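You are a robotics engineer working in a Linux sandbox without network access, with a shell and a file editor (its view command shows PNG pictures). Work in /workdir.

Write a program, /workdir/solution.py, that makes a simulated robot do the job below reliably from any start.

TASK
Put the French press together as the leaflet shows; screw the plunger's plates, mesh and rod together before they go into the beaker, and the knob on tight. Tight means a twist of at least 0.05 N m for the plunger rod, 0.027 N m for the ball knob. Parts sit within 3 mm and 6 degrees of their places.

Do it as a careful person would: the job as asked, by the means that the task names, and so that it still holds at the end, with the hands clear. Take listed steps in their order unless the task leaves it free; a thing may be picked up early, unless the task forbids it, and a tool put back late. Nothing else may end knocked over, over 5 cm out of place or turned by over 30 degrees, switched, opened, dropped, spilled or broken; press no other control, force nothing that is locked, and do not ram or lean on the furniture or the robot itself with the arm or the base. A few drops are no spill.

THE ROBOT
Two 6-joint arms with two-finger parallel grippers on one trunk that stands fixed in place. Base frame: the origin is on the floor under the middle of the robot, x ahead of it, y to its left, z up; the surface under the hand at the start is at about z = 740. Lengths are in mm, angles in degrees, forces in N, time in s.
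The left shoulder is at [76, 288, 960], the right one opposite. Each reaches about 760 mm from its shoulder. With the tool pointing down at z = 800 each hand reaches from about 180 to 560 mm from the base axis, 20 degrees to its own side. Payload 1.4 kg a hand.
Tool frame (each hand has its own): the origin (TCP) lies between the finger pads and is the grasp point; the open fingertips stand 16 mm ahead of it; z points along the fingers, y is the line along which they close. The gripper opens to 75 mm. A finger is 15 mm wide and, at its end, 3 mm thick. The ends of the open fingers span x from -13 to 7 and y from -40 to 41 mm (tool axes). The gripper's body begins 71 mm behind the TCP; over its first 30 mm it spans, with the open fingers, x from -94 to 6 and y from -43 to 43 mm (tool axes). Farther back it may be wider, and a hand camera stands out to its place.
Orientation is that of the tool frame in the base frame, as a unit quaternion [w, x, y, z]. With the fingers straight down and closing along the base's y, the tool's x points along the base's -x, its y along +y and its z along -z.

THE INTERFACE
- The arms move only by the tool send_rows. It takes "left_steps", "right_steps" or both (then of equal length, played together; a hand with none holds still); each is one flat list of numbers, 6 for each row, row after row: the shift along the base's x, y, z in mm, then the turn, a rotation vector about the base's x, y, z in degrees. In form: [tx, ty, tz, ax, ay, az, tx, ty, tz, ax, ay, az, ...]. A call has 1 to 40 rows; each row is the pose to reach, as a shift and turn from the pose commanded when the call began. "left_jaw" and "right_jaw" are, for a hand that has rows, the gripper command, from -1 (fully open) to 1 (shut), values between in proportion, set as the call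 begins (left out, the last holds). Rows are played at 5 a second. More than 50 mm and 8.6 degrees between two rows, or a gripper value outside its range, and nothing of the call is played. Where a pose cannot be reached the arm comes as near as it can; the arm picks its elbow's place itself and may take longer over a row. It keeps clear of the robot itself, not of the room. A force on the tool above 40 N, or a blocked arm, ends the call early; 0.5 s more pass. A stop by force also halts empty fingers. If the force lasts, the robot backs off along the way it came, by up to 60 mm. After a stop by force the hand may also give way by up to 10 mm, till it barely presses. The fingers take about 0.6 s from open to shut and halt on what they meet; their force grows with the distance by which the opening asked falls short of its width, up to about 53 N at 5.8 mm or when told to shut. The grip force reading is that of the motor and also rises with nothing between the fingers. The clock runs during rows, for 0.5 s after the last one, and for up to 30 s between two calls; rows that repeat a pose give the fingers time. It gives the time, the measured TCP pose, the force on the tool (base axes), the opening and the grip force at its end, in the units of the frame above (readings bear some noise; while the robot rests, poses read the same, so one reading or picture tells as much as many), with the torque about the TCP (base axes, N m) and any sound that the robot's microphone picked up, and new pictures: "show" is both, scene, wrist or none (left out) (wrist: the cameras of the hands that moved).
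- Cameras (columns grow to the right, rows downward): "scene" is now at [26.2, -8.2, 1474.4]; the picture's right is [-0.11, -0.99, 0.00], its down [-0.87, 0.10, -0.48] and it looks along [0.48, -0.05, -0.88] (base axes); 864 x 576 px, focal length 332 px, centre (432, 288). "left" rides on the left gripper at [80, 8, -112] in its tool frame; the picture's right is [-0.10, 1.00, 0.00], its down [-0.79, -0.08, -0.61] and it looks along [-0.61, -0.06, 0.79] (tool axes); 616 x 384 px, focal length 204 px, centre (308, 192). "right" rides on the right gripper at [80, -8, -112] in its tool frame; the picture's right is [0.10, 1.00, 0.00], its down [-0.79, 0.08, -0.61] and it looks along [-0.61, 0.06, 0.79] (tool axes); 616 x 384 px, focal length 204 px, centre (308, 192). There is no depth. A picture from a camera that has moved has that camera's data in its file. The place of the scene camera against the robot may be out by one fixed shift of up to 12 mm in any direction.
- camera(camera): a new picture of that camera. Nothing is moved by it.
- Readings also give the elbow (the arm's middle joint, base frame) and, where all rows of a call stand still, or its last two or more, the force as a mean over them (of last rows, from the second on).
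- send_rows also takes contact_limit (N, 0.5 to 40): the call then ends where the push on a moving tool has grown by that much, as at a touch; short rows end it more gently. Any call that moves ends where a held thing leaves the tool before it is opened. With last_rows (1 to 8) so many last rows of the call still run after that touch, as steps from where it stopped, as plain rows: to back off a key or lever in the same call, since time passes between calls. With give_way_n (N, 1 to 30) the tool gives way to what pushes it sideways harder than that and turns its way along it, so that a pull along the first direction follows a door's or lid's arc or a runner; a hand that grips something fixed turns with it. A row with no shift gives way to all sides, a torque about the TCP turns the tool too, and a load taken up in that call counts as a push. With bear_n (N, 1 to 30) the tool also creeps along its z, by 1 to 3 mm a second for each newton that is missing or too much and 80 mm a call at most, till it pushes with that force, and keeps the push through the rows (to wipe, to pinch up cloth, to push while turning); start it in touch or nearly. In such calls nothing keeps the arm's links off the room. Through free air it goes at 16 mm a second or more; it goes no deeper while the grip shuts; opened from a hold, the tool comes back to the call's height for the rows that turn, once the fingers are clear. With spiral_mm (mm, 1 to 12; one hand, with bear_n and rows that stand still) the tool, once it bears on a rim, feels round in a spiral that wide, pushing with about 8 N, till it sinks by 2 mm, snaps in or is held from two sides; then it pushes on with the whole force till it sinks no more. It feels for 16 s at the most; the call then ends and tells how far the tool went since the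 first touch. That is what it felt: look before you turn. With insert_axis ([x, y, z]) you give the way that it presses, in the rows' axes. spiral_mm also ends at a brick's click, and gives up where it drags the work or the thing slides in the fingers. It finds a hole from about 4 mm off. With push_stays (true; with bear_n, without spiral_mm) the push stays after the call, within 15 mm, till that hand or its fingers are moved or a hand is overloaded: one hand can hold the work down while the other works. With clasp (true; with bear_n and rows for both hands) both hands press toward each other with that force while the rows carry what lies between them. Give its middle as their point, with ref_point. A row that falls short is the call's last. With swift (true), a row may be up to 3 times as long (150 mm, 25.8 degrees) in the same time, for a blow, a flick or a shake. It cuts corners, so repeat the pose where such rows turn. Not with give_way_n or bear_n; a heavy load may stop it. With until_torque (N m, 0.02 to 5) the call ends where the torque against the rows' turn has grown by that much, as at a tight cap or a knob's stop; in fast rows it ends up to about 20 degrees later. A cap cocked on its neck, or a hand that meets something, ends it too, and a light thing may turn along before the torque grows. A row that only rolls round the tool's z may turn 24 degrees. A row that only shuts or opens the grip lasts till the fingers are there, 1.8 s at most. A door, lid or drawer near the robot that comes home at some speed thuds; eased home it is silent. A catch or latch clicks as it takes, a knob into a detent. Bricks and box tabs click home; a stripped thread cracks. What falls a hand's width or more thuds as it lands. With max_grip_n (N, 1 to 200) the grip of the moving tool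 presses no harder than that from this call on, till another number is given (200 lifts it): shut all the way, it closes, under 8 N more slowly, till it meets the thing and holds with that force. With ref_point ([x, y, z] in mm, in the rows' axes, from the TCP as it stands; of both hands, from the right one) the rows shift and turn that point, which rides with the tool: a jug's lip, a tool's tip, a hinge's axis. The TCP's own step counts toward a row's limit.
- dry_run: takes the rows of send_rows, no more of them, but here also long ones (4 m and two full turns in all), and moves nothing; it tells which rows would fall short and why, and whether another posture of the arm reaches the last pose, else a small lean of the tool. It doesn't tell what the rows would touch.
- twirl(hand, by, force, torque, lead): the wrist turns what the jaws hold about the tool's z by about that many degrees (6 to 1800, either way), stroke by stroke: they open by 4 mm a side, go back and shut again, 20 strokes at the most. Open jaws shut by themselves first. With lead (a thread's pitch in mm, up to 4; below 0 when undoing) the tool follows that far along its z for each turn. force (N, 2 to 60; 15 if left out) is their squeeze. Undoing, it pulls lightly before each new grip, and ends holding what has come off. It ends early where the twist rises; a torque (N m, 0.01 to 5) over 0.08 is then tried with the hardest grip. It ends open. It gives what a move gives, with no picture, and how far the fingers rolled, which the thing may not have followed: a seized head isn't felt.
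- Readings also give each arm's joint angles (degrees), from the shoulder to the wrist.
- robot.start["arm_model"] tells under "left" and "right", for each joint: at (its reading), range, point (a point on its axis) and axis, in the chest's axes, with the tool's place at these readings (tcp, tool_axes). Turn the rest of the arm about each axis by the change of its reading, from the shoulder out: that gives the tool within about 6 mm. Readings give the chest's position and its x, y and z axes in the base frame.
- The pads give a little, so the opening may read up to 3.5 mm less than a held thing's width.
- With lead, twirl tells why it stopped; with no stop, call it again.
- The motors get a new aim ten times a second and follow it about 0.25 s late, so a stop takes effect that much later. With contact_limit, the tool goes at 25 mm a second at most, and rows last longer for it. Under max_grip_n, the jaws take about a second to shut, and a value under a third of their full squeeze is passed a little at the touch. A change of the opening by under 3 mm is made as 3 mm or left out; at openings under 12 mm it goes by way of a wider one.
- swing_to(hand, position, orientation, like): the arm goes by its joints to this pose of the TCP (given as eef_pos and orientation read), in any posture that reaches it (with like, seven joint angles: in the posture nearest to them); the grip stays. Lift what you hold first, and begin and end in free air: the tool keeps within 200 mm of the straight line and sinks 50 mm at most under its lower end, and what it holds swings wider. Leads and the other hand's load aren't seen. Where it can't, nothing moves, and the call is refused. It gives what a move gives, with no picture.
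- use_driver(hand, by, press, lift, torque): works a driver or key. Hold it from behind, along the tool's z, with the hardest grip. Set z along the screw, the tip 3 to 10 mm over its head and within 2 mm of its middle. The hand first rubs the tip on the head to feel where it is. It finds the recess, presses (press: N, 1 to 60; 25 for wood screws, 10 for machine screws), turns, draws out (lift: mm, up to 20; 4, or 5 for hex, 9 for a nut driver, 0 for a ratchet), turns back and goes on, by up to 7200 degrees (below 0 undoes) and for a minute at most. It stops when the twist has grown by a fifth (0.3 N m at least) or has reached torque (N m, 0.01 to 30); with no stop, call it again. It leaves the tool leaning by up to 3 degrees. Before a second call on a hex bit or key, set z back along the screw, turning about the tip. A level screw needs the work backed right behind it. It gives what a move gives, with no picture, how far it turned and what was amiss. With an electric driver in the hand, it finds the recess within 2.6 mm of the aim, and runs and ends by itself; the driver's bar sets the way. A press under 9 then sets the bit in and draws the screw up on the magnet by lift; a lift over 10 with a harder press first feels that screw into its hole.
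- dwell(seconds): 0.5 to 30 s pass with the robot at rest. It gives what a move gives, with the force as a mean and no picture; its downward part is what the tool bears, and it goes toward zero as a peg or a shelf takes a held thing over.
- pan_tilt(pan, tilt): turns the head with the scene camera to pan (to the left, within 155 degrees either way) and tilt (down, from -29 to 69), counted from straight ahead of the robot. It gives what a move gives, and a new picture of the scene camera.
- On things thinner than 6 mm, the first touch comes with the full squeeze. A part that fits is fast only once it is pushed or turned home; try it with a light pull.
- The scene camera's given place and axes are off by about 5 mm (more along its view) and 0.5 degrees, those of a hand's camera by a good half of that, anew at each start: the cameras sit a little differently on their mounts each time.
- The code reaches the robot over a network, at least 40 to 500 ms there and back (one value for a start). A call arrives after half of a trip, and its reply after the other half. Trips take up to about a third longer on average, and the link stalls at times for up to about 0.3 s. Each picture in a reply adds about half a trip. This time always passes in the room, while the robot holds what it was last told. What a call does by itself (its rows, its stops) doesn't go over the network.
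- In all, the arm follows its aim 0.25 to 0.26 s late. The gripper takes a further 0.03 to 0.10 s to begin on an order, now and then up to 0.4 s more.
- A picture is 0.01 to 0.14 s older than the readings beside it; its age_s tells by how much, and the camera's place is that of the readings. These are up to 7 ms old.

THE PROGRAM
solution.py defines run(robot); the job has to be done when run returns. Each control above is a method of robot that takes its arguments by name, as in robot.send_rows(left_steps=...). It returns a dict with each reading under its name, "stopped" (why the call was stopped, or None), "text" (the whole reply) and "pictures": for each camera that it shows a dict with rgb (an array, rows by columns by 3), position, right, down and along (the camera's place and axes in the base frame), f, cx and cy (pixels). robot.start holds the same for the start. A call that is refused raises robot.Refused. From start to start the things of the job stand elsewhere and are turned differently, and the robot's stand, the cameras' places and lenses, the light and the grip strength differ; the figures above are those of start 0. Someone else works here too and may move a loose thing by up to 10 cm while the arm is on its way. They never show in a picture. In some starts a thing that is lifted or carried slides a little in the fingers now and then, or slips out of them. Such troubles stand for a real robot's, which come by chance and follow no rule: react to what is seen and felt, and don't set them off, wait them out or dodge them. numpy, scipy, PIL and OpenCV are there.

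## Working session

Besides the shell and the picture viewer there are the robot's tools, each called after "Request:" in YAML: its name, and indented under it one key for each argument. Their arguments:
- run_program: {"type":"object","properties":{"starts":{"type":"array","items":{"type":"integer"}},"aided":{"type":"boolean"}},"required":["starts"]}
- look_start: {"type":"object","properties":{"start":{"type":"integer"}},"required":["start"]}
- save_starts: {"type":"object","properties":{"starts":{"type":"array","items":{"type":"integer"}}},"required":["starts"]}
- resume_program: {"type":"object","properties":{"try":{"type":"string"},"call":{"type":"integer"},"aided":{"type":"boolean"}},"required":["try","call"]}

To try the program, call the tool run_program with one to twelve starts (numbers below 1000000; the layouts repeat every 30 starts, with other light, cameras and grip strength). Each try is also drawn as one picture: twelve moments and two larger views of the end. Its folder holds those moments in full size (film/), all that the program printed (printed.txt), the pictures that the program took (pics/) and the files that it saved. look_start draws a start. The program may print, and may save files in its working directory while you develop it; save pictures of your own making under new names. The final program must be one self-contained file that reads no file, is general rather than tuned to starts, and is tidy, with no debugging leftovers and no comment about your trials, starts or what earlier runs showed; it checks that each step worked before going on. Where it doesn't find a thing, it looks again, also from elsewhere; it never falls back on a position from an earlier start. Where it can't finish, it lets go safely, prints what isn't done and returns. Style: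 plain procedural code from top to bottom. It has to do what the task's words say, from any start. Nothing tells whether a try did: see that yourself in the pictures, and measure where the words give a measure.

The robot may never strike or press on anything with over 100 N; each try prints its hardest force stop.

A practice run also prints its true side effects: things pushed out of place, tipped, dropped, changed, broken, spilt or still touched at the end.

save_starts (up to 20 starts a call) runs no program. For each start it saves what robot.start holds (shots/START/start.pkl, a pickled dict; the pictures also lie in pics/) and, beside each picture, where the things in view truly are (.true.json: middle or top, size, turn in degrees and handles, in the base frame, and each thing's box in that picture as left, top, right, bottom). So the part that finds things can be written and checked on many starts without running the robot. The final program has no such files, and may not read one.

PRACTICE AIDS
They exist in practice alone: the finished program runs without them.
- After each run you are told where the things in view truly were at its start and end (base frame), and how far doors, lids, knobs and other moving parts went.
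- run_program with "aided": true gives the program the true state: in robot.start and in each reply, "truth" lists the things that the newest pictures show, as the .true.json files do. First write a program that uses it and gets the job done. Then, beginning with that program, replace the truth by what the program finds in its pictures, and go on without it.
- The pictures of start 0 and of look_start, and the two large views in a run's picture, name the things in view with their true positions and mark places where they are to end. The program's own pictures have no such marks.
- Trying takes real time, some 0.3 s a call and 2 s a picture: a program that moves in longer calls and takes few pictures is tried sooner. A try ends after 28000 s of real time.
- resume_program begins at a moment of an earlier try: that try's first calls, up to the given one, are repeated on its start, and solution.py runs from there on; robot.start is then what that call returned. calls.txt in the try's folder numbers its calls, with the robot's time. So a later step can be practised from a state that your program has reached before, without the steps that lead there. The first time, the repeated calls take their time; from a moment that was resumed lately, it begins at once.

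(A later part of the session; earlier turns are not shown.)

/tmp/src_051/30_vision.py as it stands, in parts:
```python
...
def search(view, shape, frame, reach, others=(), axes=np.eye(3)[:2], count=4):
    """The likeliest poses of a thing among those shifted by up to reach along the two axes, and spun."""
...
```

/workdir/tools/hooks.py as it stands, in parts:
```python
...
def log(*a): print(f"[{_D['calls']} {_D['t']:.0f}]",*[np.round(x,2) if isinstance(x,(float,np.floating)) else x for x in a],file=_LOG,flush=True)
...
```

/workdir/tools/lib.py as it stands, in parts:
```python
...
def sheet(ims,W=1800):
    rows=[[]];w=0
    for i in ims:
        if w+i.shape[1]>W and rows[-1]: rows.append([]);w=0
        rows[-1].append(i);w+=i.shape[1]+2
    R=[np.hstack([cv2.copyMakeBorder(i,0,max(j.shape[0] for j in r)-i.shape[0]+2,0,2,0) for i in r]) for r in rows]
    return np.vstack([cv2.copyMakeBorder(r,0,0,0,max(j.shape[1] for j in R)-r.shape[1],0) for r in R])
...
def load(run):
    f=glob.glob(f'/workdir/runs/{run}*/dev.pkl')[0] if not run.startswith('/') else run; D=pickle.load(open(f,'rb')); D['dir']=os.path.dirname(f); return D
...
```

Request:
run_program:
  starts: [214,208,203,204,205,206,207,209]
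  aided: true

```text
start 214: the program ran to its end; ended at 322 s after 174 calls; force stops 0; side effects: none; picture: runs/052_start214/film.png
truly, at the start (base frame, mm): copper frame middle [570.0, 16.0, 789.0], turned -14.0 degrees; glass beaker middle [576.0, -262.0, 806.0], turned -98.0 degrees; bottom plate middle [432.0, 341.0, 759.0], turned -90.0 degrees; mesh disc middle [522.0, 342.0, 757.0], turned -90.0 degrees; spring plate middle [522.0, 252.0, 759.0], turned -90.0 degrees; strainer collar middle [590.0, -167.0, 756.0], turned -98.0 degrees; copper lid middle [481.0, -248.0, 757.0], turned -98.0 degrees; plunger rod middle [432.0, 251.0, 821.0], turned -90.0 degrees; ball knob middle [495.0, -153.0, 757.0], turned -98.0 degrees; red napkin middle [461.0, -526.0, 756.0], its own corners [[426.0, -499.0, 741.0], [473.0, -447.0, 752.0], [559.0, -495.0, 766.0], [399.0, -622.0, 741.0]], 32% lying open; blue tray middle [477.0, 296.0, 752.0], turned -90.0 degrees; teal tray middle [536.0, -207.0, 747.0], turned -98.0 degrees
truly, at the end (base frame, mm): copper frame middle [570.0, 16.0, 789.0], turned -14.0 degrees; glass beaker middle [576.0, -262.0, 806.0], turned -98.0 degrees; bottom plate middle [431.0, 341.0, 759.0], turned -89.0 degrees; mesh disc middle [430.0, 342.0, 755.0], turned -103.0 degrees; spring plate middle [431.0, 341.0, 759.0], turned -122.0 degrees; strainer collar middle [590.0, -167.0, 756.0], turned -98.0 degrees; copper lid middle [481.0, -248.0, 757.0], turned -98.0 degrees; plunger rod middle [432.0, 251.0, 821.0], turned -90.0 degrees; ball knob middle [495.0, -153.0, 757.0], turned -98.0 degrees; red napkin middle [461.0, -526.0, 756.0], its own corners [[426.0, -499.0, 741.0], [473.0, -447.0, 752.0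], [559.0, -495.0, 766.0], [399.0, -622.0, 741.0]], 32% lying open; blue tray middle [477.0, 297.0, 752.0], turned -90.0 degrees; teal tray middle [536.0, -207.0, 747.0], turned -98.0 degrees
forced drop
forced drop
The French press is together.

start 208: the program ran to its end; ended at 1427 s after 385 calls; force stops 0; side effects: none; picture: runs/052_start208/film.png
truly, at the start (base frame, mm): copper frame middle [578.0, -28.0, 789.0], turned -58.0 degrees; glass beaker middle [589.0, -285.0, 806.0], turned -86.0 degrees; bottom plate middle [473.0, 291.0, 759.0], turned -90.0 degrees; mesh disc middle [563.0, 290.0, 757.0], turned -90.0 degrees; spring plate middle [562.0, 200.0, 759.0], turned -90.0 degrees; strainer collar middle [583.0, -189.0, 756.0], turned -86.0 degrees; copper lid middle [493.0, -291.0, 757.0], turned -86.0 degrees; plunger rod middle [472.0, 201.0, 821.0], turned -90.0 degrees; ball knob middle [487.0, -195.0, 757.0], turned -86.0 degrees; red napkin middle [511.0, -576.0, 756.0], its own corners [[476.0, -549.0, 741.0], [523.0, -497.0, 752.0], [609.0, -544.0, 766.0], [449.0, -671.0, 741.0]], 32% lying open; blue tray middle [518.0, 245.0, 752.0], turned -90.0 degrees; teal tray middle [538.0, -240.0, 747.0], turned -86.0 degrees
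truly, at the end (base frame, mm): copper frame middle [578.0, -28.0, 789.0], turned -58.0 degrees; glass beaker middle [589.0, -285.0, 806.0], turned -86.0 degrees; bottom plate middle [478.0, 263.0, 759.0], turned -91.0 degrees; mesh disc middle [478.0, 264.0, 755.0], turned -14.0 degrees; spring plate middle [478.0, 264.0, 759.0], turned -92.0 degrees; strainer collar middle [583.0, -189.0, 756.0], turned -86.0 degrees; copper lid middle [493.0, -291.0, 757.0], turned -86.0 degrees; plunger rod middle [477.0, 173.0, 821.0], turned -93.0 degrees; ball knob middle [487.0, -195.0, 757.0], turned -86.0 degrees; red napkin middle [511.0, -576.0, 756.0], its own corners [[476.0, -549.0, 741.0], [523.0, -497.0, 752.0], [609.0, -544.0, 766.0], [449.0, -671.0, 741.0]], 32% lying open; teal tray middle [538.0, -240.0, 747.0], turned -86.0 degrees; blue tray middle [523.0, 217.0, 752.0], turned -91.0 degrees
forced drop
forced drop
the spring plate can't be gripped
the spring plate can't be gripped
The French press is together.

start 203: the program ran to its end; ended at 526 s after 124 calls; force stops 0; side effects: none; picture: runs/052_start203/film.png
truly, at the start (base frame, mm): copper frame middle [469.0, -3.0, 789.0], turned 134.0 degrees; glass beaker middle [517.0, -351.0, 806.0], turned -92.0 degrees; bottom plate middle [405.0, 240.0, 759.0], turned -90.0 degrees; mesh disc middle [495.0, 240.0, 757.0], turned -90.0 degrees; spring plate middle [495.0, 150.0, 759.0], turned -90.0 degrees; strainer collar middle [520.0, -255.0, 756.0], turned -92.0 degrees; copper lid middle [421.0, -347.0, 757.0], turned -92.0 degrees; plunger rod middle [405.0, 150.0, 821.0], turned -90.0 degrees; ball knob middle [424.0, -251.0, 757.0], turned -92.0 degrees; teal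 tray middle [470.0, -301.0, 747.0], turned -92.0 degrees; blue tray middle [450.0, 195.0, 752.0], turned -90.0 degrees
truly, at the end (base frame, mm): copper frame middle [469.0, -3.0, 789.0], turned 134.0 degrees; glass beaker middle [517.0, -351.0, 806.0], turned -92.0 degrees; bottom plate middle [298.0, 327.0, 755.0], turned -86.0 degrees; mesh disc middle [452.0, 246.0, 745.0], turned -88.0 degrees; spring plate middle [495.0, 150.0, 759.0], turned -90.0 degrees; strainer collar middle [520.0, -255.0, 756.0], turned -92.0 degrees; copper lid middle [421.0, -347.0, 757.0], turned -92.0 degrees; plunger rod middle [405.0, 150.0, 821.0], turned -90.0 degrees; ball knob middle [424.0, -251.0, 757.0], turned -92.0 degrees; red napkin middle [411.0, -626.0, 756.0], its own corners [[376.0, -599.0, 741.0], [423.0, -547.0, 752.0], [509.0, -594.0, 766.0], [349.0, -721.0, 741.0]], 32% lying open; teal tray middle [470.0, -301.0, 747.0], turned -92.0 degrees; blue tray middle [450.0, 195.0, 752.0], turned -90.0 degrees
forced drop
the bottom plate is not to be seen, or not the right way up
the bottom plate is not to be seen, or not the right way up
the bottom plate is not to be seen, or not the right way up
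Not done: the mesh on the bottom plate; the spring plate on the mesh

start 204: the program ran to its end; ended at 538 s after 243 calls; force stops 0; side effects: none; picture: runs/052_start204/film.png
truly, at the start (base frame, mm): copper frame middle [474.0, 27.0, 789.0], turned -151.0 degrees; glass beaker middle [555.0, -303.0, 806.0], turned -86.0 degrees; bottom plate middle [455.0, 290.0, 759.0], turned -90.0 degrees; mesh disc middle [545.0, 290.0, 757.0], turned -90.0 degrees; spring plate middle [545.0, 200.0, 759.0], turned -90.0 degrees; strainer collar middle [548.0, -208.0, 756.0], turned -86.0 degrees; copper lid middle [459.0, -311.0, 757.0], turned -86.0 degrees; plunger rod middle [455.0, 200.0, 821.0], turned -90.0 degrees; ball knob middle [452.0, -215.0, 757.0], turned -86.0 degrees; red napkin middle [461.0, -576.0, 756.0], its own corners [[426.0, -549.0, 741.0], [473.0, -497.0, 752.0], [559.0, -544.0, 766.0], [399.0, -671.0, 741.0]], 32% lying open; blue tray middle [500.0, 245.0, 752.0], turned -90.0 degrees; teal tray middle [503.0, -259.0, 747.0], turned -86.0 degrees
truly, at the end (base frame, mm): copper frame middle [474.0, 27.0, 789.0], turned -151.0 degrees; glass beaker middle [555.0, -303.0, 806.0], turned -86.0 degrees; bottom plate middle [455.0, 291.0, 759.0], turned -90.0 degrees; mesh disc middle [455.0, 291.0, 755.0], turned -92.0 degrees; spring plate middle [455.0, 291.0, 759.0], turned -107.0 degrees; strainer collar middle [548.0, -208.0, 756.0], turned -86.0 degrees; copper lid middle [459.0, -311.0, 757.0], turned -86.0 degrees; plunger rod middle [455.0, 200.0, 821.0], turned -90.0 degrees; ball knob middle [452.0, -215.0, 757.0], turned -86.0 degrees; red napkin middle [461.0, -576.0, 756.0], its own corners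 [[426.0, -549.0, 741.0], [473.0, -497.0, 752.0], [559.0, -544.0, 766.0], [399.0, -671.0, 741.0]], 32% lying open; teal tray middle [503.0, -259.0, 747.0], turned -86.0 degrees; blue tray middle [500.0, 245.0, 752.0], turned -90.0 degrees
forced drop
forced drop
the spring plate can't be gripped
The French press is together.

start 205: the program ran to its end; ended at 352 s after 145 calls; force stops 0; side effects: none; picture: runs/052_start205/film.png
truly, at the start (base frame, mm): copper frame middle [427.0, -74.0, 789.0], turned 151.0 degrees; glass beaker middle [463.0, -334.0, 806.0], turned -90.0 degrees; bottom plate middle [355.0, 240.0, 759.0], turned -90.0 degrees; mesh disc middle [445.0, 240.0, 757.0], turned -90.0 degrees; spring plate middle [445.0, 150.0, 759.0], turned -90.0 degrees; strainer collar middle [463.0, -238.0, 756.0], turned -90.0 degrees; copper lid middle [367.0, -334.0, 757.0], turned -90.0 degrees; plunger rod middle [355.0, 150.0, 821.0], turned -90.0 degrees; ball knob middle [367.0, -238.0, 757.0], turned -90.0 degrees; teal tray middle [415.0, -286.0, 747.0], turned -90.0 degrees; blue tray middle [400.0, 195.0, 752.0], turned -90.0 degrees; leaflet middle [646.0, -67.0, 873.0], turned -92.0 degrees
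truly, at the end (base frame, mm): copper frame middle [427.0, -74.0, 789.0], turned 151.0 degrees; glass beaker middle [463.0, -334.0, 806.0], turned -90.0 degrees; bottom plate middle [355.0, 240.0, 759.0], turned -90.0 degrees; mesh disc middle [354.0, 239.0, 755.0], turned -106.0 degrees; spring plate middle [355.0, 239.0, 759.0], turned -64.0 degrees; strainer collar middle [463.0, -238.0, 756.0], turned -90.0 degrees; copper lid middle [367.0, -334.0, 757.0], turned -90.0 degrees; plunger rod middle [355.0, 150.0, 821.0], turned -90.0 degrees; ball knob middle [367.0, -238.0, 757.0], turned -90.0 degrees; red napkin middle [361.0, -626.0, 756.0], its own corners [[326.0, -599.0, 741.0], [373.0, -547.0, 752.0], [459.0, -594.0, 766.0], [299.0, -721.0, 741.0]], 32% lying open; teal tray middle [415.0, -286.0, 747.0], turned -90.0 degrees; blue tray middle [400.0, 195.0, 752.0], turned -90.0 degrees
forced drop
forced drop
The French press is together.

start 206: the program ran to its end; ended at 233 s after 89 calls; force stops 0; side effects: none; picture: runs/052_start206/film.png
truly, at the start (base frame, mm): copper frame middle [451.0, -78.0, 789.0], turned 68.0 degrees; glass beaker middle [498.0, -353.0, 806.0], turned -90.0 degrees; bottom plate middle [405.0, 240.0, 759.0], turned -90.0 degrees; mesh disc middle [495.0, 240.0, 757.0], turned -90.0 degrees; spring plate middle [495.0, 150.0, 759.0], turned -90.0 degrees; strainer collar middle [498.0, -257.0, 756.0], turned -90.0 degrees; copper lid middle [402.0, -353.0, 757.0], turned -90.0 degrees; plunger rod middle [405.0, 150.0, 821.0], turned -90.0 degrees; ball knob middle [402.0, -257.0, 757.0], turned -90.0 degrees; teal tray middle [450.0, -305.0, 747.0], turned -90.0 degrees; blue tray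 middle [450.0, 195.0, 752.0], turned -90.0 degrees; leaflet middle [743.0, -70.0, 873.0], turned -102.0 degrees
truly, at the end (base frame, mm): copper frame middle [451.0, -78.0, 789.0], turned 68.0 degrees; glass beaker middle [498.0, -353.0, 806.0], turned -90.0 degrees; bottom plate middle [405.0, 240.0, 759.0], turned -90.0 degrees; mesh disc middle [433.0, 246.0, 754.0], turned -104.0 degrees; spring plate middle [495.0, 150.0, 759.0], turned -90.0 degrees; strainer collar middle [498.0, -257.0, 756.0], turned -90.0 degrees; copper lid middle [402.0, -353.0, 757.0], turned -90.0 degrees; plunger rod middle [405.0, 150.0, 821.0], turned -90.0 degrees; ball knob middle [402.0, -257.0, 757.0], turned -90.0 degrees; red napkin middle [411.0, -626.0, 756.0], its own corners [[376.0, -599.0, 741.0], [423.0, -547.0, 752.0], [509.0, -595.0, 766.0], [349.0, -722.0, 741.0]], 32% lying open; teal tray middle [450.0, -305.0, 747.0], turned -90.0 degrees; blue tray middle [450.0, 195.0, 752.0], turned -90.0 degrees
forced drop
the left hand can't get at the mesh
the left hand can't get at the mesh
the left hand can't get at the mesh
Not done: the mesh on the bottom plate; the spring plate on the mesh

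start 207: the program ran to its end; ended at 318 s after 155 calls; force stops 0; side effects: none; picture: runs/052_start207/film.png
truly, at the start (base frame, mm): copper frame middle [531.0, 45.0, 789.0], turned 81.0 degrees; glass beaker middle [426.0, -315.0, 806.0], turned -114.0 degrees; bottom plate middle [405.0, 290.0, 759.0], turned -90.0 degrees; mesh disc middle [495.0, 290.0, 757.0], turned -90.0 degrees; spring plate middle [495.0, 200.0, 759.0], turned -90.0 degrees; strainer collar middle [465.0, -227.0, 756.0], turned -114.0 degrees; copper lid middle [338.0, -276.0, 757.0], turned -114.0 degrees; plunger rod middle [405.0, 200.0, 821.0], turned -90.0 degrees; ball knob middle [377.0, -188.0, 757.0], turned -114.0 degrees; teal tray middle [401.0, -252.0, 747.0], turned -114.0 degrees; blue tray middle [450.0, 245.0, 752.0], turned -90.0 degrees
truly, at the end (base frame, mm): copper frame middle [531.0, 45.0, 789.0], turned 81.0 degrees; glass beaker middle [426.0, -315.0, 806.0], turned -114.0 degrees; bottom plate middle [406.0, 291.0, 759.0], turned -90.0 degrees; mesh disc middle [407.0, 291.0, 755.0], turned 60.0 degrees; spring plate middle [407.0, 291.0, 759.0], turned -37.0 degrees; strainer collar middle [465.0, -227.0, 756.0], turned -114.0 degrees; copper lid middle [338.0, -276.0, 757.0], turned -114.0 degrees; plunger rod middle [405.0, 201.0, 821.0], turned -90.0 degrees; ball knob middle [377.0, -188.0, 757.0], turned -114.0 degrees; red napkin middle [411.0, -576.0, 756.0], its own corners [[376.0, -549.0, 741.0], [423.0, -497.0, 752.0], [509.0, -545.0, 766.0], [349.0, -672.0, 741.0]], 32% lying open; teal tray middle [401.0, -252.0, 747.0], turned -114.0 degrees; blue tray middle [450.0, 246.0, 752.0], turned -90.0 degrees
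forced drop
forced drop
The French press is together.

start 209: the program ran to its end; ended at 426 s after 167 calls; force stops 0; side effects: none; picture: runs/052_start209/film.png
truly, at the start (base frame, mm): copper frame middle [544.0, 8.0, 789.0], turned 85.0 degrees; glass beaker middle [562.0, -241.0, 806.0], turned -83.0 degrees; bottom plate middle [455.0, 340.0, 759.0], turned -90.0 degrees; mesh disc middle [545.0, 340.0, 757.0], turned -90.0 degrees; spring plate middle [545.0, 250.0, 759.0], turned -90.0 degrees; strainer collar middle [550.0, -146.0, 756.0], turned -83.0 degrees; copper lid middle [467.0, -253.0, 757.0], turned -83.0 degrees; plunger rod middle [455.0, 250.0, 821.0], turned -90.0 degrees; ball knob middle [455.0, -158.0, 757.0], turned -83.0 degrees; red napkin middle [461.0, -526.0, 756.0], its own corners [[426.0, -499.0, 741.0], [473.0, -447.0, 752.0], [559.0, -495.0, 766.0], [399.0, -622.0, 741.0]], 32% lying open; blue tray middle [500.0, 295.0, 752.0], turned -90.0 degrees; teal tray middle [509.0, -200.0, 747.0], turned -83.0 degrees
truly, at the end (base frame, mm): copper frame middle [544.0, 8.0, 789.0], turned 85.0 degrees; glass beaker middle [562.0, -241.0, 806.0], turned -83.0 degrees; bottom plate middle [455.0, 340.0, 759.0], turned -90.0 degrees; mesh disc middle [454.0, 339.0, 755.0], turned -50.0 degrees; spring plate middle [528.0, 268.0, 757.0], turned -78.0 degrees; strainer collar middle [550.0, -146.0, 756.0], turned -83.0 degrees; copper lid middle [467.0, -253.0, 757.0], turned -83.0 degrees; plunger rod middle [455.0, 250.0, 821.0], turned -90.0 degrees; ball knob middle [455.0, -158.0, 757.0], turned -83.0 degrees; red napkin middle [461.0, -526.0, 756.0], its own corners [[426.0, -499.0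, 741.0], [473.0, -447.0, 752.0], [559.0, -495.0, 766.0], [399.0, -622.0, 741.0]], 32% lying open; blue tray middle [500.0, 294.0, 752.0], turned -90.0 degrees; teal tray middle [509.0, -200.0, 747.0], turned -83.0 degrees
forced drop
forced drop
the left hand can't get at the spring plate
the left hand can't get at the spring plate
the left hand can't get at the spring plate
Not done: the spring plate on the mesh
```

```bash
cd /workdir; for s in 203 208 204 206 209 214 205 207; do echo == $s; grep -E "DROP|askew|set_upright|!!!|real|find (mesh|spring).*\[[0-9]+, [0-9]+\]" runs/052_start$s/log.txt | cut -c1-230 | head -24; done
```

```text
== 203
[65 171] DROP at [455.7 251.2 807.7]
[66 173] !!! stack_mesh Mishap('forced drop') 
[70 180] find mesh True 0.92 [27, 28] [442. 189. 744.] | 452 246 744 t0 y-88
[90 269] !!! stack_mesh Mishap('the bottom plate is not to be seen, or not the right way up') 
[100 368] !!! stack_mesh Mishap('the bottom plate is not to be seen, or not the right way up') 
[110 474] !!! stack_mesh Mishap('the bottom plate is not to be seen, or not the right way up') 
[124 526] real 921.98 cpu 308.47
== 208
[67 168] DROP at [540.6 292.6 797.3]
[68 170] !!! stack_mesh Mishap('forced drop') 
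[72 178] find mesh True 0.78 [27, 28] [539.7 292.3 756. ] | 540 293 740 t25 y-74
[88 210] find mesh True 0.74 [33, 34] [514.9 305.2 744. ] | 514 304 742 t13 y0
[92 224] askew mesh True [33, 34, 35, 36, 37, 38] (array([537.6, 291.3, 756. ]), 149.5, np.float64(0.8226826051870981)) [512.1 304.2 751. ] lean 12.37 26.09 | 514 304 742 t13 y0
[113 280] set_upright mesh  
[116 287] find mesh True 0.85 [41, 42] [399.2 407.4 740. ] | 399 406 740 t0 y-1
[201 385] DROP at [554.  201.4 826.2]
[202 386] !!! stack_spring_plate Mishap('forced drop') 
[206 395] find spring plate True 0.75 [68, 69] [546.  202.9 756. ] | 549 205 738 t33 y-89
[210 431] askew spring plate True [68, 69, 70, 71, 72, 73] (array([557.9, 196.5, 740. ]), 149.5, np.float64(0.8088166077931722)) [607.3 223.8 754. ] lean 55.12 0.08 | 549 205 738 t33 y-89
[215 473] set_upright spring plate  
[218 480] find spring plate True 0.8 [75, 76] [546.7 203.5 756. ] | 549 205 738 t33 y-89
[222 493] find spring plate True 0.74 [78, 79] [546.5 205.6 756. ] | 549 205 738 t33 y-89
[226 533] askew spring plate True [78, 79, 80, 81, 82, 83] (array([546.7, 203.5, 756. ]), 149.5, np.float64(0.8171396017074585)) [594.5 271.3 772. ] lean 53.93 -0.6 | 549 205 738 t33 y-89
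[228 568] set_upright spring plate  
[231 575] find spring plate False 0 [85, 86]  | 549 205 738 t33 y-89
[235 617] askew spring plate True [85, 86, 87, 88, 89, 90] (array([594.5, 271.3, 772. ]), 149.5, 0.57) [592.4 266.4 778. ] lean 57.1 0.1 | 549 205 738 t33 y-89
[237 651] set_upright spring plate  
[240 658] find spring plate True 0.75 [92, 93] [548.  206.7 756. ] | 549 205 738 t33 y-89
[244 700] askew spring plate True [92, 93, 94, 95, 96, 97] (array([592.4, 266.4, 778. ]), 149.5, np.float64(0.7993210315704345)) [614.7 317.4 745. ] lean 57.36 0.14 | 549 205 738 t33 y-89
[246 734] set_upright spring plate  
[249 742] find spring plate False 0 [99, 100]  | 549 205 738 t33 y-89
[253 785] askew spring plate True [99, 100, 101, 102, 103, 104] (array([614.7, 317.4, 745. ]), 149.5, 0.57) [612.4 317.4 748. ] lean 58.41 -0.22 | 549 205 738 t33 y-89
== 204
[64 167] DROP at [541.  291.1 784.4]
[65 168] !!! stack_mesh Mishap('forced drop') 
[69 176] find mesh True 0.96 [27, 28] [545.3 291.4 756. ] | 545 290 756 t0 y-89
[115 239] DROP at [529.3 215.9 787.8]
[116 240] !!! stack_spring_plate Mishap('forced drop') 
[120 248] find spring plate True 0.82 [45, 46] [527.3 214.1 756. ] | 531 215 738 t28 y-88
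[136 279] find spring plate True 0.76 [50, 51] [526.9 214.  756. ] | 531 215 738 t28 y-88
[143 308] find spring plate True 0.77 [56, 57] [527.3 213.8 756. ] | 531 215 738 t28 y-88
[150 335] find spring plate True 0.79 [62, 63] [527.2 213.9 756. ] | 531 215 738 t28 y-88
[164 360] find spring plate True 0.75 [67, 68] [527.2 214.1 756. ] | 531 215 738 t28 y-88
[168 398] askew spring plate True [67, 68, 69, 70, 71, 72] (array([526.2, 217.9, 756. ]), 149.5, np.float64(0.8406341234842936)) [530.3 213.2 754. ] lean 30.91 131.65 | 531 215 738 t28 y-88
[189 461] set_upright spring plate  
[192 470] find spring plate True 0.98 [75, 76] [352.5 379.4 740. ] | 352 381 740 t0 y-85
[192 470] !!! stack_spring_plate Mishap("the spring plate can't be gripped") 
[243 538] real 968.75 cpu 365.1
== 206
[65 163] DROP at [434.6 243.9 798. ]
[66 164] !!! stack_mesh Mishap('forced drop') 
[70 172] find mesh False 0 [27, 28]  | 433 246 741 t20 y-104
[74 184] askew mesh True [27, 28, 29, 30, 31, 32] (array([473.1, 242.6, 740. ]), 149.5, 0.57) [419.  104.2 766. ] lean 57.33 -90.68 | 433 246 741 t20 y-104
[77 218] !!! stack_mesh Mishap("the left hand can't get at the mesh") 
[81 223] !!! stack_mesh Mishap("the left hand can't get at the mesh") 
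[85 228] !!! stack_mesh Mishap("the left hand can't get at the mesh") 
[89 233] real 324.38 cpu 80.46
== 209
[63 171] DROP at [507.8 347.8 806.7]
[64 172] !!! stack_mesh Mishap('forced drop') 
[68 180] find mesh True 0.71 [27, 28] [505.  344.1 744. ] | 501 346 744 t13 y-89
[72 194] askew mesh True [27, 28, 29, 30, 31, 32] (array([525.9, 342.4, 740. ]), 149.5, np.float64(0.7798323194185892)) [501.2 346.9 754. ] lean 10.44 20.57 | 501 346 744 t13 y-89
[97 263] set_upright mesh  
[100 270] find mesh True 0.85 [35, 36] [352.3 160.7 740. ] | 352 162 740 t0 y-88
[143 332] DROP at [531.1 268.3 784.3]
[144 333] !!! stack_spring_plate Mishap('forced drop') 
[148 341] find spring plate False 0 [53, 54]  | 528 268 740 t24 y-78
[152 376] askew spring plate True [53, 54, 55, 56, 57, 58] (array([540.8, 250.6, 740. ]), 149.5, np.float64(0.782563970486323)) [601.1 220.6 742. ] lean 53.99 -0.6 | 528 268 740 t24 y-78
[155 411] !!! stack_spring_plate Mishap("the left hand can't get at the spring plate") 
[159 416] !!! stack_spring_plate Mishap("the left hand can't get at the spring plate") 
[163 422] !!! stack_spring_plate Mishap("the left hand can't get at the spring plate") 
[167 426] real 944.14 cpu 366.61
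== 214
[63 168] DROP at [480.3 346.7 811.4]
[64 170] !!! stack_mesh Mishap('forced drop') 
[68 178] find mesh True 0.79 [27, 28] [477.3 345.7 744. ] | 476 346 744 t13 y-88
[139 265] DROP at [493.5 293.2 787.8]
[140 266] !!! stack_spring_plate Mishap('forced drop') 
[144 274] find spring plate True 1.0 [50, 51] [493.2 291.2 744. ] | 493 292 744 t0 y-64
[174 322] real 391.23 cpu 70.07
== 205
[66 195] DROP at [407.  253.9 808.2]
[67 197] !!! stack_mesh Mishap('forced drop') 
[71 206] find mesh True 0.87 [27, 28] [406.  251.8 744. ] | 405 245 744 t0 y-89
[108 279] DROP at [416.7 201.6 797.2]
[109 281] !!! stack_spring_plate Mishap('forced drop') 
[113 290] find spring plate True 0.99 [43, 44] [413.5 201.3 744. ] | 413 195 744 t0 y-70
[145 351] real 371.97 cpu 59.79
== 207
[64 173] DROP at [472.  289.8 797.5]
[65 174] !!! stack_mesh Mishap('forced drop') 
[69 182] find mesh True 0.88 [27, 28] [472.  292.7 756. ] | 474 293 744 t26 y-90
[85 214] find mesh True 0.89 [33, 34] [456.1 249.3 744. ] | 458 254 744 t180 y41
[120 261] DROP at [468.7 235.  816.7]
[121 262] !!! stack_spring_plate Mishap('forced drop') 
[125 270] find spring plate True 1.0 [49, 50] [465.5 237.9 744. ] | 468 242 744 t0 y-104
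[155 318] real 388.7 cpu 72.62
```

```bash
cd /workdir && sed -n '30,62p' runs/052_start203/log.txt | cut -c1-200; cat /tmp/ask.py; cat tools/lib.py | head -60
```

```text
[64 170] best_stance pitch 0 twist 30
[65 171] DROP at [455.7 251.2 807.7]
[66 173] !!! stack_mesh Mishap('forced drop') 
[70 180] find mesh True 0.92 [27, 28] [442. 189. 744.] | 452 246 744 t0 y-88
[73 187] RECOVER False 
[73 187] best_stance pitch 0 twist 15
[74 191]   v29 stand mesh [442.3 189.5 744. ] m 0.85 72  y 0 dz 2.8 | 452 246 744 t0 y-88
[75 193]   v30 stand mesh [443.7 190.3 744. ] m 0.48 88  y 0 dz 4.1 | 452 246 744 t0 y-88
[80 198]   v31 stand mesh [443.9 189.3 744. ] m 0.39 98  y 0 dz 4.3 | 452 246 744 t1 y-88
[81 200]   v32 held mesh [443.9 191.  744. ] m 0.36 77 NO! in [-1.6  0.  15. ] [-0.4 -0.2] lean 0.0 op 48.8 | 452 246 744 t0 y-88
[83 204]   v33 held mesh [440.3 191.5 763.5] m 0.52 77  in [-1.6 -0.  13.8] [-0.3 -0. ] lean 0.6 op 48.8 | 452 246 744 t0 y-88
[83 204] take mesh  
[83 204] best_stance pitch 0 twist 30
[84 208]   v34 SLIDE mesh [-1.6 -0.  13.8] [ 1.1  0.1 10.5] [-0.3 -0.1]
[84 208]   v34 held mesh [432.9 251.6 803.9] m 0.81 79  in [ 1.1  0.  10.4] [-0.3 -0.2] lean 0.2 op 48.8 | 452 246 744 t0 y-88
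[84 208]   v34 stand bottom plate [405.7 251.5 744. ] m 0.12 159 NO! y 83 dz -0.1 | 429 246 799 t0 y-73
[86 215] find bottom plate False 0 [35, 36]  | 314 256 959 t1 y-126
[87 221] find bottom plate False 0 [35, 36, 37]  | 255 263 959 t1 y-103
[88 230] find bottom plate False 0 [35, 36, 37, 38]  | 380 242 957 t3 y-102
[89 241] find bottom plate False 0 [35, 36, 37, 38, 39]  | 352 358 958 t0 y-81
[90 269] find bottom plate False 0 [35, 36, 37, 38, 39, 40]  | 315 145 959 t0 y-123
[90 269] !!! stack_mesh Mishap('the bottom plate is not to be seen, or not the right way up') 
[93 302] RECOVER False 
[93 302] take mesh  
[93 302] best_stance pitch 0 twist 15
[94 307]   v41 held mesh [437.4 245.  801.8] m 0.88 79  in [ 1.1  0.  10.6] [-0.4 -0. ] lean 0.3 op 48.8 | 452 246 744 t0 y-88
[94 307]   v41 stand bottom plate [401.7 253.1 744. ] m 0.09 169 NO! y 65 dz -0.5 | 434 240 797 t0 y-88
[96 314] find bottom plate False 0 [42, 43]  | 316 256 958 t1 y-127
[97 319] find bottom plate False 0 [42, 43, 44]  | 256 263 959 t0 y-103
[98 327] find bottom plate False 0 [42, 43, 44, 45]  | 381 243 957 t3 y-102
[99 339] find bottom plate False 0 [42, 43, 44, 45, 46]  | 353 360 957 t0 y-81
[100 368] find bottom plate False 0 [42, 43, 44, 45, 46, 47]  | 314 144 960 t0 y-123
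[100 368] !!! stack_mesh Mishap('the bottom plate is not to be seen, or not the right way up') 
exec(open('/workdir/tools/lib.py').read())
import re,io,zlib
SHP={'frame':FRAME,'fb':FRAME_WITH_BEAKER,'beaker':BEAKER,'bottom plate':PLATE,'mesh':MESH,'spring plate':SPRING,'rod':ROD,'sock':ROD_IN_SOCKET,'plunger':PLUNGER,'collar':COLLAR,'lid':LID,'knob':KNOB}
def jobat(D,call):
    class U(pickle.Unpickler):
        def persistent_load(s,i): return SHP.get(i)
    return U(io.BytesIO(zlib.decompress(D['snap'][call]))).load()[0]
if __name__=='__main__':
  import inspect
  src=open('/workdir/src/65_finding.py').read()
  exec(src.replace('    if best is not None:\n        put_at(part, best)','    global SC; SC=best_score\n    if best is not None:\n        put_at(part, best)'))
  for run in sorted(glob.glob('/workdir/runs/0[34]*/log.txt')):
    if not re.search(sys.argv[1],run): continue
    L=[l for l in open(run) if re.search(r'find (lid|collar) True',l)]
    D=load(os.path.dirname(run)+'/dev.pkl')
    for l in L:
        call=int(l[1:].split()[0]); name=l.split('find ')[1].split()[0]; ids=eval(re.search(r'True (\[[\d, ]*\])',l).group(1))
        if ids[0]<14: continue
        job=jobat(D,call); part=job[name]; views=[getview(D,i) for i in ids]; c=spot(part,0)
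        find(job,part,views,c,20); s1=SC
        find_askew(job,part,views,c,15); s2=SC
        print(run.split('/')[-2],name,len(ids),'up %.2f askew %.2f'%(s1,s2),spot(part,0),'lean %.0f'%lean(part['pose'][:3,2]),'|',l.split('|')[1].strip())
import glob,pickle,sys,os
for _f in sorted(glob.glob('/workdir/src/*.py')): exec(compile(open(_f).read(),_f,'exec'))
np.set_printoptions(precision=2,suppress=True,linewidth=200)
SH={'copper frame':FRAME,'glass beaker':BEAKER,'bottom plate':PLATE,'mesh disc':MESH,'spring plate':SPRING,'plunger rod':ROD,'strainer collar':COLLAR,'copper lid':LID,'ball knob':KNOB,'blue tray':TRAY,'teal tray':TRAY}
def tpose(t):
    c=np.array([*t['centre'][:2],t['foot_top_z'][0]],float)
    if t['name']=='copper frame': c-=21*level(t['yaw'])
    return pose(c,rotation(UP*t['yaw']))
def overlay(view,items,k=5,pad=10,size=None):
    "items: (shape,frame,others)"
    P=[]
    for it in items:
        pts,d=edges_of(it[0],it[1],view,it[2] if len(it)>2 else ())
        pl,px,n,seen=edge_lines(view,it[1],pts,d); P.append(px[seen])
    A=np.vstack(P)
    if len(A)==0: return np.zeros((20,20,3),np.uint8)
    lo=np.floor(A.min(0)-pad); hi=A.max(0)+pad
    if size: k=size/max(hi-lo)
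    M=np.array([[1/k,0,lo[0]],[0,1/k,lo[1]]])
    im=cv2.warpAffine(view['image'],M,tuple(((hi-lo)*k).astype(int)),flags=cv2.INTER_CUBIC|cv2.WARP_INVERSE_MAP)
    im=np.ascontiguousarray((255*(np.clip(im,0,255)/255)**.7).astype(np.uint8)[...,::-1])
    for px,c in zip(P,[(0,255,0),(0,0,255),(255,0,255),(0,255,255)]*3):
        for p in (px-lo)*k: cv2.circle(im,(int(p[0]*4),int(p[1]*4)),4,c,-1,cv2.LINE_AA,2)
    return np.ascontiguousarray(im[::-1,::-1])
def sheet(ims,W=1800):
    rows=[[]];w=0
    for i in ims:
        if w+i.shape[1]>W and rows[-1]: rows.append([]);w=0
        rows[-1].append(i);w+=i.shape[1]+2
    R=[np.hstack([cv2.copyMakeBorder(i,0,max(j.shape[0] for j in r)-i.shape[0]+2,0,2,0) for i in r]) for r in rows]
    return np.vstack([cv2.copyMakeBorder(r,0,0,0,max(j.shape[1] for j in R)-r.shape[1],0) for r in R])
def label(im,t): cv2.putText(im,t,(2,12),0,.42,(0,255,255),1,cv2.LINE_AA); return im
def load(run):
    f=glob.glob(f'/workdir/runs/{run}*/dev.pkl')[0] if not run.startswith('/') else run; D=pickle.load(open(f,'rb')); D['dir']=os.path.dirname(f); return D
def getview(D,i):
    import zlib
    e=D['views'][i]
    if 'rgb' not in e['picture']: e['picture']['rgb']=cv2.imread(f"{D['dir']}/{e['file']}")[...,::-1].copy()
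    v=view_of(e['picture'],e['camera']); un=lambda m:np.unpackbits(np.frombuffer(zlib.decompress(m),np.uint8) if isinstance(m,bytes) else m).reshape(384,616)>0
    v.update(tool=e['tool'],joints=e['joints'],opening=e['opening'],open=un(e['open']),fingers={k:un(m) for k,m in e['fingers'].items()},T=e['T'])
    return v
_C={}
def refviews(tag,side=None):
    for (s,i),(t,sd,tool,cam) in pickle.load(open('/workdir/tools/ref010.pkl','rb')).items():
        if t==tag and side in(None,sd):
            if s not in _C: _C[s]=load(f'010_start{s}')
            v=getview(_C[s],i); v['tool']=tool; v['camera']=cam; v['T']=_C[s]['T']; v['s']=s; v['i']=i
            yield v
def crop(view,shape,frame,size=290,pad=8):
    pts,d=edges_of(shape,frame,view); A=project(view,carry(frame,pts)); lo=np.floor(A.min(0)-pad); hi=A.max(0)+pad; k=size/max(hi-lo)
    im=cv2.warpAffine(view['image'],np.array([[1/k,0,lo[0]],[0,1/k,lo[1]]]),tuple(((hi-lo)*k).astype(int)),flags=cv2.INTER_CUBIC|cv2.WARP_INVERSE_MAP)
    return np.ascontiguousarray((255*(np.clip(im,0,255)/255)**.7).astype(np.uint8)[::-1,::-1,::-1])
```

```bash
cd /workdir && sed -n '18,30p' runs/052_start203/log.txt | cut -c1-200; cat > /tmp/q.py <<'E'
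__name__='x'; exec(open('/tmp/ask.py').read())
D=load('052_start203')
for i in range(18,33):
    e=D['views'][i]; print(i,e['call'],e['side'],e['tool'][:3,3],[(n[:4],np.round(e['T'][n]['centre']),e['T'][n].get('tilt')) for n in ('bottom plate','mesh disc')])
ims=[np.ascontiguousarray(cv2.imread(f"{D['dir']}/v{i}.png")[::-1,::-1]) for i in (22,26,27,29)]
cv2.imwrite('/tmp/m.png',sheet(ims,1300))
E
python3 /tmp/q.py
```

```text
[36 118] fit_arm [-0.3 -0.2  0.6 -0.1 -1.5 -1.5] [14.7 -0.9 -0.2] [array([ 469.2, -300.5]), array([448.2, 196.9])] [np.float64(740.1), np.float64(739.9)]
[47 140] touch_table [330.1 -66.4 738.2]
[57 154] touch_table [256.5  71.5 738.8]
[57 154] fit_arm [ 0.1 -0.8  0.2 -3.5  0.7  1.5] [-9.   4.1  1. ] [array([ 471.8, -299.2]), array([450.8, 197.8])] [np.float64(739.9), np.float64(740.0)]
[57 154] SURVEY  
[57 154] best_stance pitch 0 twist 30
[58 161]   v22 stand mesh [497.7 245.7 756. ] m 0.78 74  y 0 dz 0.4 | 495 240 756 t0 y-90
[59 162]   v23 stand mesh [497.5 245.7 756. ] m 0.71 91  y 0 dz 0.2 | 495 240 756 t0 y-90
[61 164]   v24 stand mesh [497.  245.6 756. ] m 0.8 104  y 0 dz 0.9 | 495 240 756 t0 y-90
[62 167]   v25 held mesh [497.  245.3 756. ] m 0.75 80  in [-2.1 -0.2  3.7] [-0.  -0.1] lean 0.1 op 48.5 | 495 240 756 t0 y-87
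[64 170]   v26 held mesh [494.4 245.6 785.4] m 0.74 80  in [-2.1 -0.2  4.7] [0.1 0.1] lean 0.3 op 48.5 | 493 241 785 t1 y-87
[64 170] take mesh  
[64 170] best_stance pitch 0 twist 30
18 14 right [329.48 -52.81 961.03] [('bott', array([405., 240., 759.]), 0), ('mesh', array([495., 240., 757.]), 0)]
19 14 right [331.87 -55.65 960.47] [('bott', array([405., 240., 759.]), 0), ('mesh', array([495., 240., 757.]), 0)]
20 15 right [381.81 -97.66 973.82] [('bott', array([405., 240., 759.]), 0), ('mesh', array([495., 240., 757.]), 0)]
21 16 right [383.   -99.04 973.4 ] [('bott', array([405., 240., 759.]), 0), ('mesh', array([495., 240., 757.]), 0)]
22 58 left [496.1  242.78 827.07] [('bott', array([438., 186., 759.]), 0), ('mesh', array([495., 240., 757.]), 0)]
23 59 left [498.28 244.18 785.89] [('bott', array([438., 186., 759.]), 0), ('mesh', array([495., 240., 757.]), 0)]
24 61 left [496.59 244.72 763.17] [('bott', array([438., 186., 759.]), 0), ('mesh', array([495., 240., 757.]), 0)]
25 62 left [495.02 244.67 759.7 ] [('bott', array([438., 186., 759.]), 0), ('mesh', array([495., 240., 757.]), 0)]
26 64 left [492.45 244.98 790.05] [('bott', array([438., 186., 759.]), 0), ('mesh', array([493., 241., 787.]), 1)]
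27 69 left [389.43 258.11 975.03] [('bott', array([438., 186., 759.]), 0), ('mesh', array([452., 246., 745.]), 0)]
28 70 left [386.24 258.55 974.23] [('bott', array([438., 186., 759.]), 0), ('mesh', array([452., 246., 745.]), 0)]
29 74 left [440.69 189.   822.73] [('bott', array([438., 186., 759.]), 0), ('mesh', array([452., 246., 745.]), 0)]
30 75 left [441.09 189.01 780.35] [('bott', array([438., 186., 759.]), 0), ('mesh', array([452., 246., 745.]), 0)]
31 80 left [441.93 189.8  760.79] [('bott', array([438., 186., 759.]), 0), ('mesh', array([452., 246., 745.]), 1)]
32 81 left [442.19 190.5  758.94] [('bott', array([438., 187., 759.]), 0), ('mesh', array([452., 246., 745.]), 0)]
```

View /tmp/m.png

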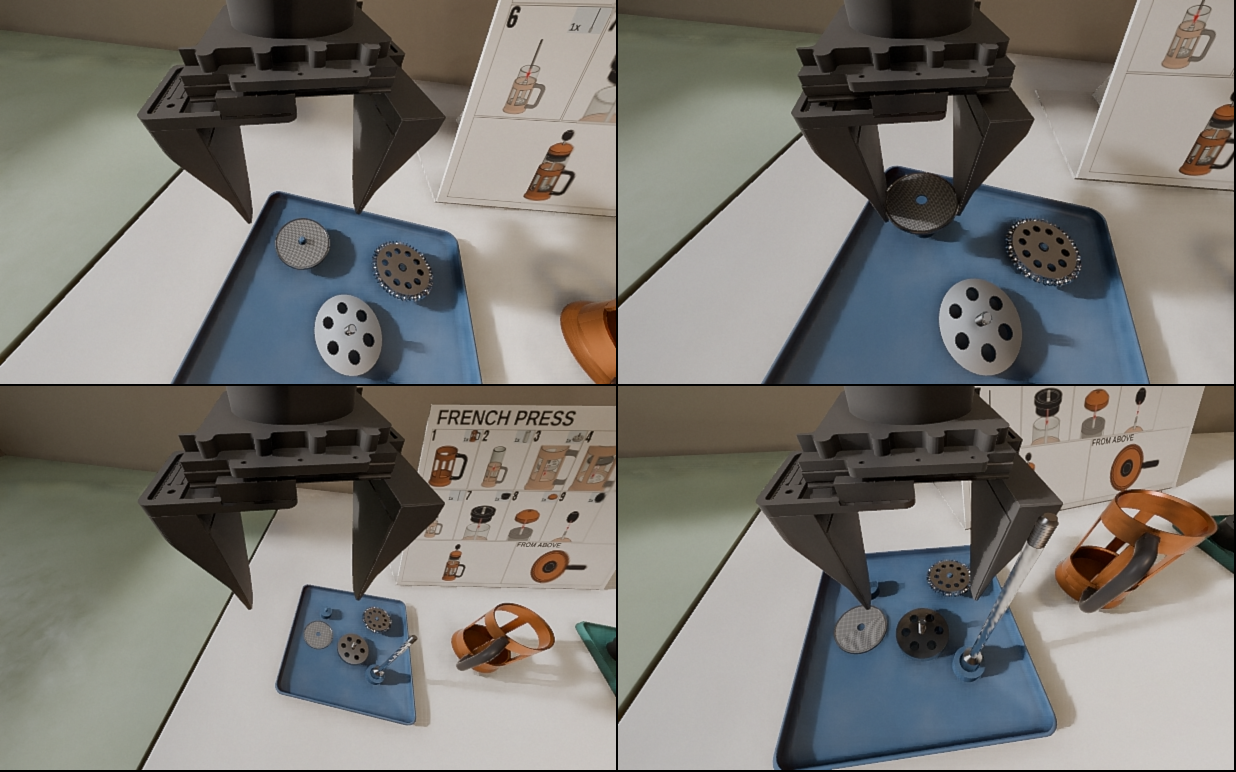

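```bash
cd /workdir && cat > /tmp/q.py <<'E'
import glob,re
for f in sorted(glob.glob('runs/0[2-5]*/log.txt')):
    run=int(f[5:8])
    if run<27 or run in (30,41,42): continue
    L=open(f).read().split('\n'); first={}; bad=False
    for l in L:
        if '!!!' in l or 'DROP' in l: bad=True
        m=re.search(r'find ([a-z ]+?) True.*\| (-?\d+) (-?\d+) (\d+) t',l)
        if m:
            p=(int(m[2]),int(m[3]))
            if m[1] in first and not bad and abs(p[0]-first[m[1]][0])+abs(p[1]-first[m[1]][1])>15: print(f[5:-8],m[1],first[m[1]],p,l[:10], 'done' if any('SCREW_KNOB' in x for x in L) else '')
            first.setdefault(m[1],p)
E
python3 /tmp/q.py; grep -n "bottom plate" runs/051_start203/log.txt | cut -c1-170 | head -8
```

```text
027_start12 frame (465, -159) (483, -90) [62 178] f 
028_start31 lid (333, -391) (419, -400) [519 918]  done
028_start32 frame (534, -55) (520, -106) [63 182] f done
028_start33 knob (396, -190) (467, -234) [473 899]  done
028_start57 lid (338, -276) (419, -300) [439 867]  done
028_start58 frame (567, -10) (384, -30) [350 760]  done
031_start92 knob (388, -254) (405, -328) [505 1012] done
031_start93 collar (492, -195) (496, -260) [384 760]  done
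032_start103 knob (442, -306) (414, -352) [620 1106] done
032_start105 lid (447, -337) (503, -336) [546 987]  done
032_start108 lid (395, -349) (459, -353) [417 834]  done
032_start48 lid (395, -349) (491, -337) [447 914]  done
032_start97 frame (467, -133) (400, -133) [62 172] f done
034_start110 collar (525, -216) (517, -289) [411 863]  done
034_start112 collar (414, -305) (396, -367) [380 881]  
034_start113 frame (484, -18) (408, -2) [62 175] f done
036_start120 lid (374, -300) (465, -266) [459 967]  done
036_start126 collar (507, -213) (479, -292) [432 820]  done
037_start136 lid (473, -235) (535, -206) [420 855]  done
038_start139 frame (505, -64) (571, -106) [61 174] f done
038_start151 knob (348, -296) (346, -389) [527 977]  done
039_start145 frame (445, -84) (457, 12) [63 168] f done
039_start166 lid (473, -235) (519, -201) [442 836]  
043_start182 frame (534, -55) (599, -106) [60 182] f done
050_start207 frame (528, 24) (460, 18) [60 146] f done
4:[8 22] find bottom plate True 0.97 [1, 3, 5, 7] [406.4 243.8 744. ] | 405 240 744 t0 y-90
43:[93 205]   v34 stand bottom plate [406.5 244.7 744. ] m 0.93 156  y 30 dz -0.2 | 405 240 744 t0 y-90
45:[95 207]   v35 stand bottom plate [406.5 243.1 744. ] m 0.78 80  y 31 dz -1.0 | 405 240 744 t0 y-90
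47:[99 211]   v36 stand bottom plate [406.8 243.2 744. ] m 0.71 70  y 88 dz 0.4 | 405 240 744 t0 y-90
48:[105 218] feel_down bottom plate 20.59 
49:[105 218] thread_on bottom plate 9.41 
51:[108 222] sits mesh bottom plate True 
```

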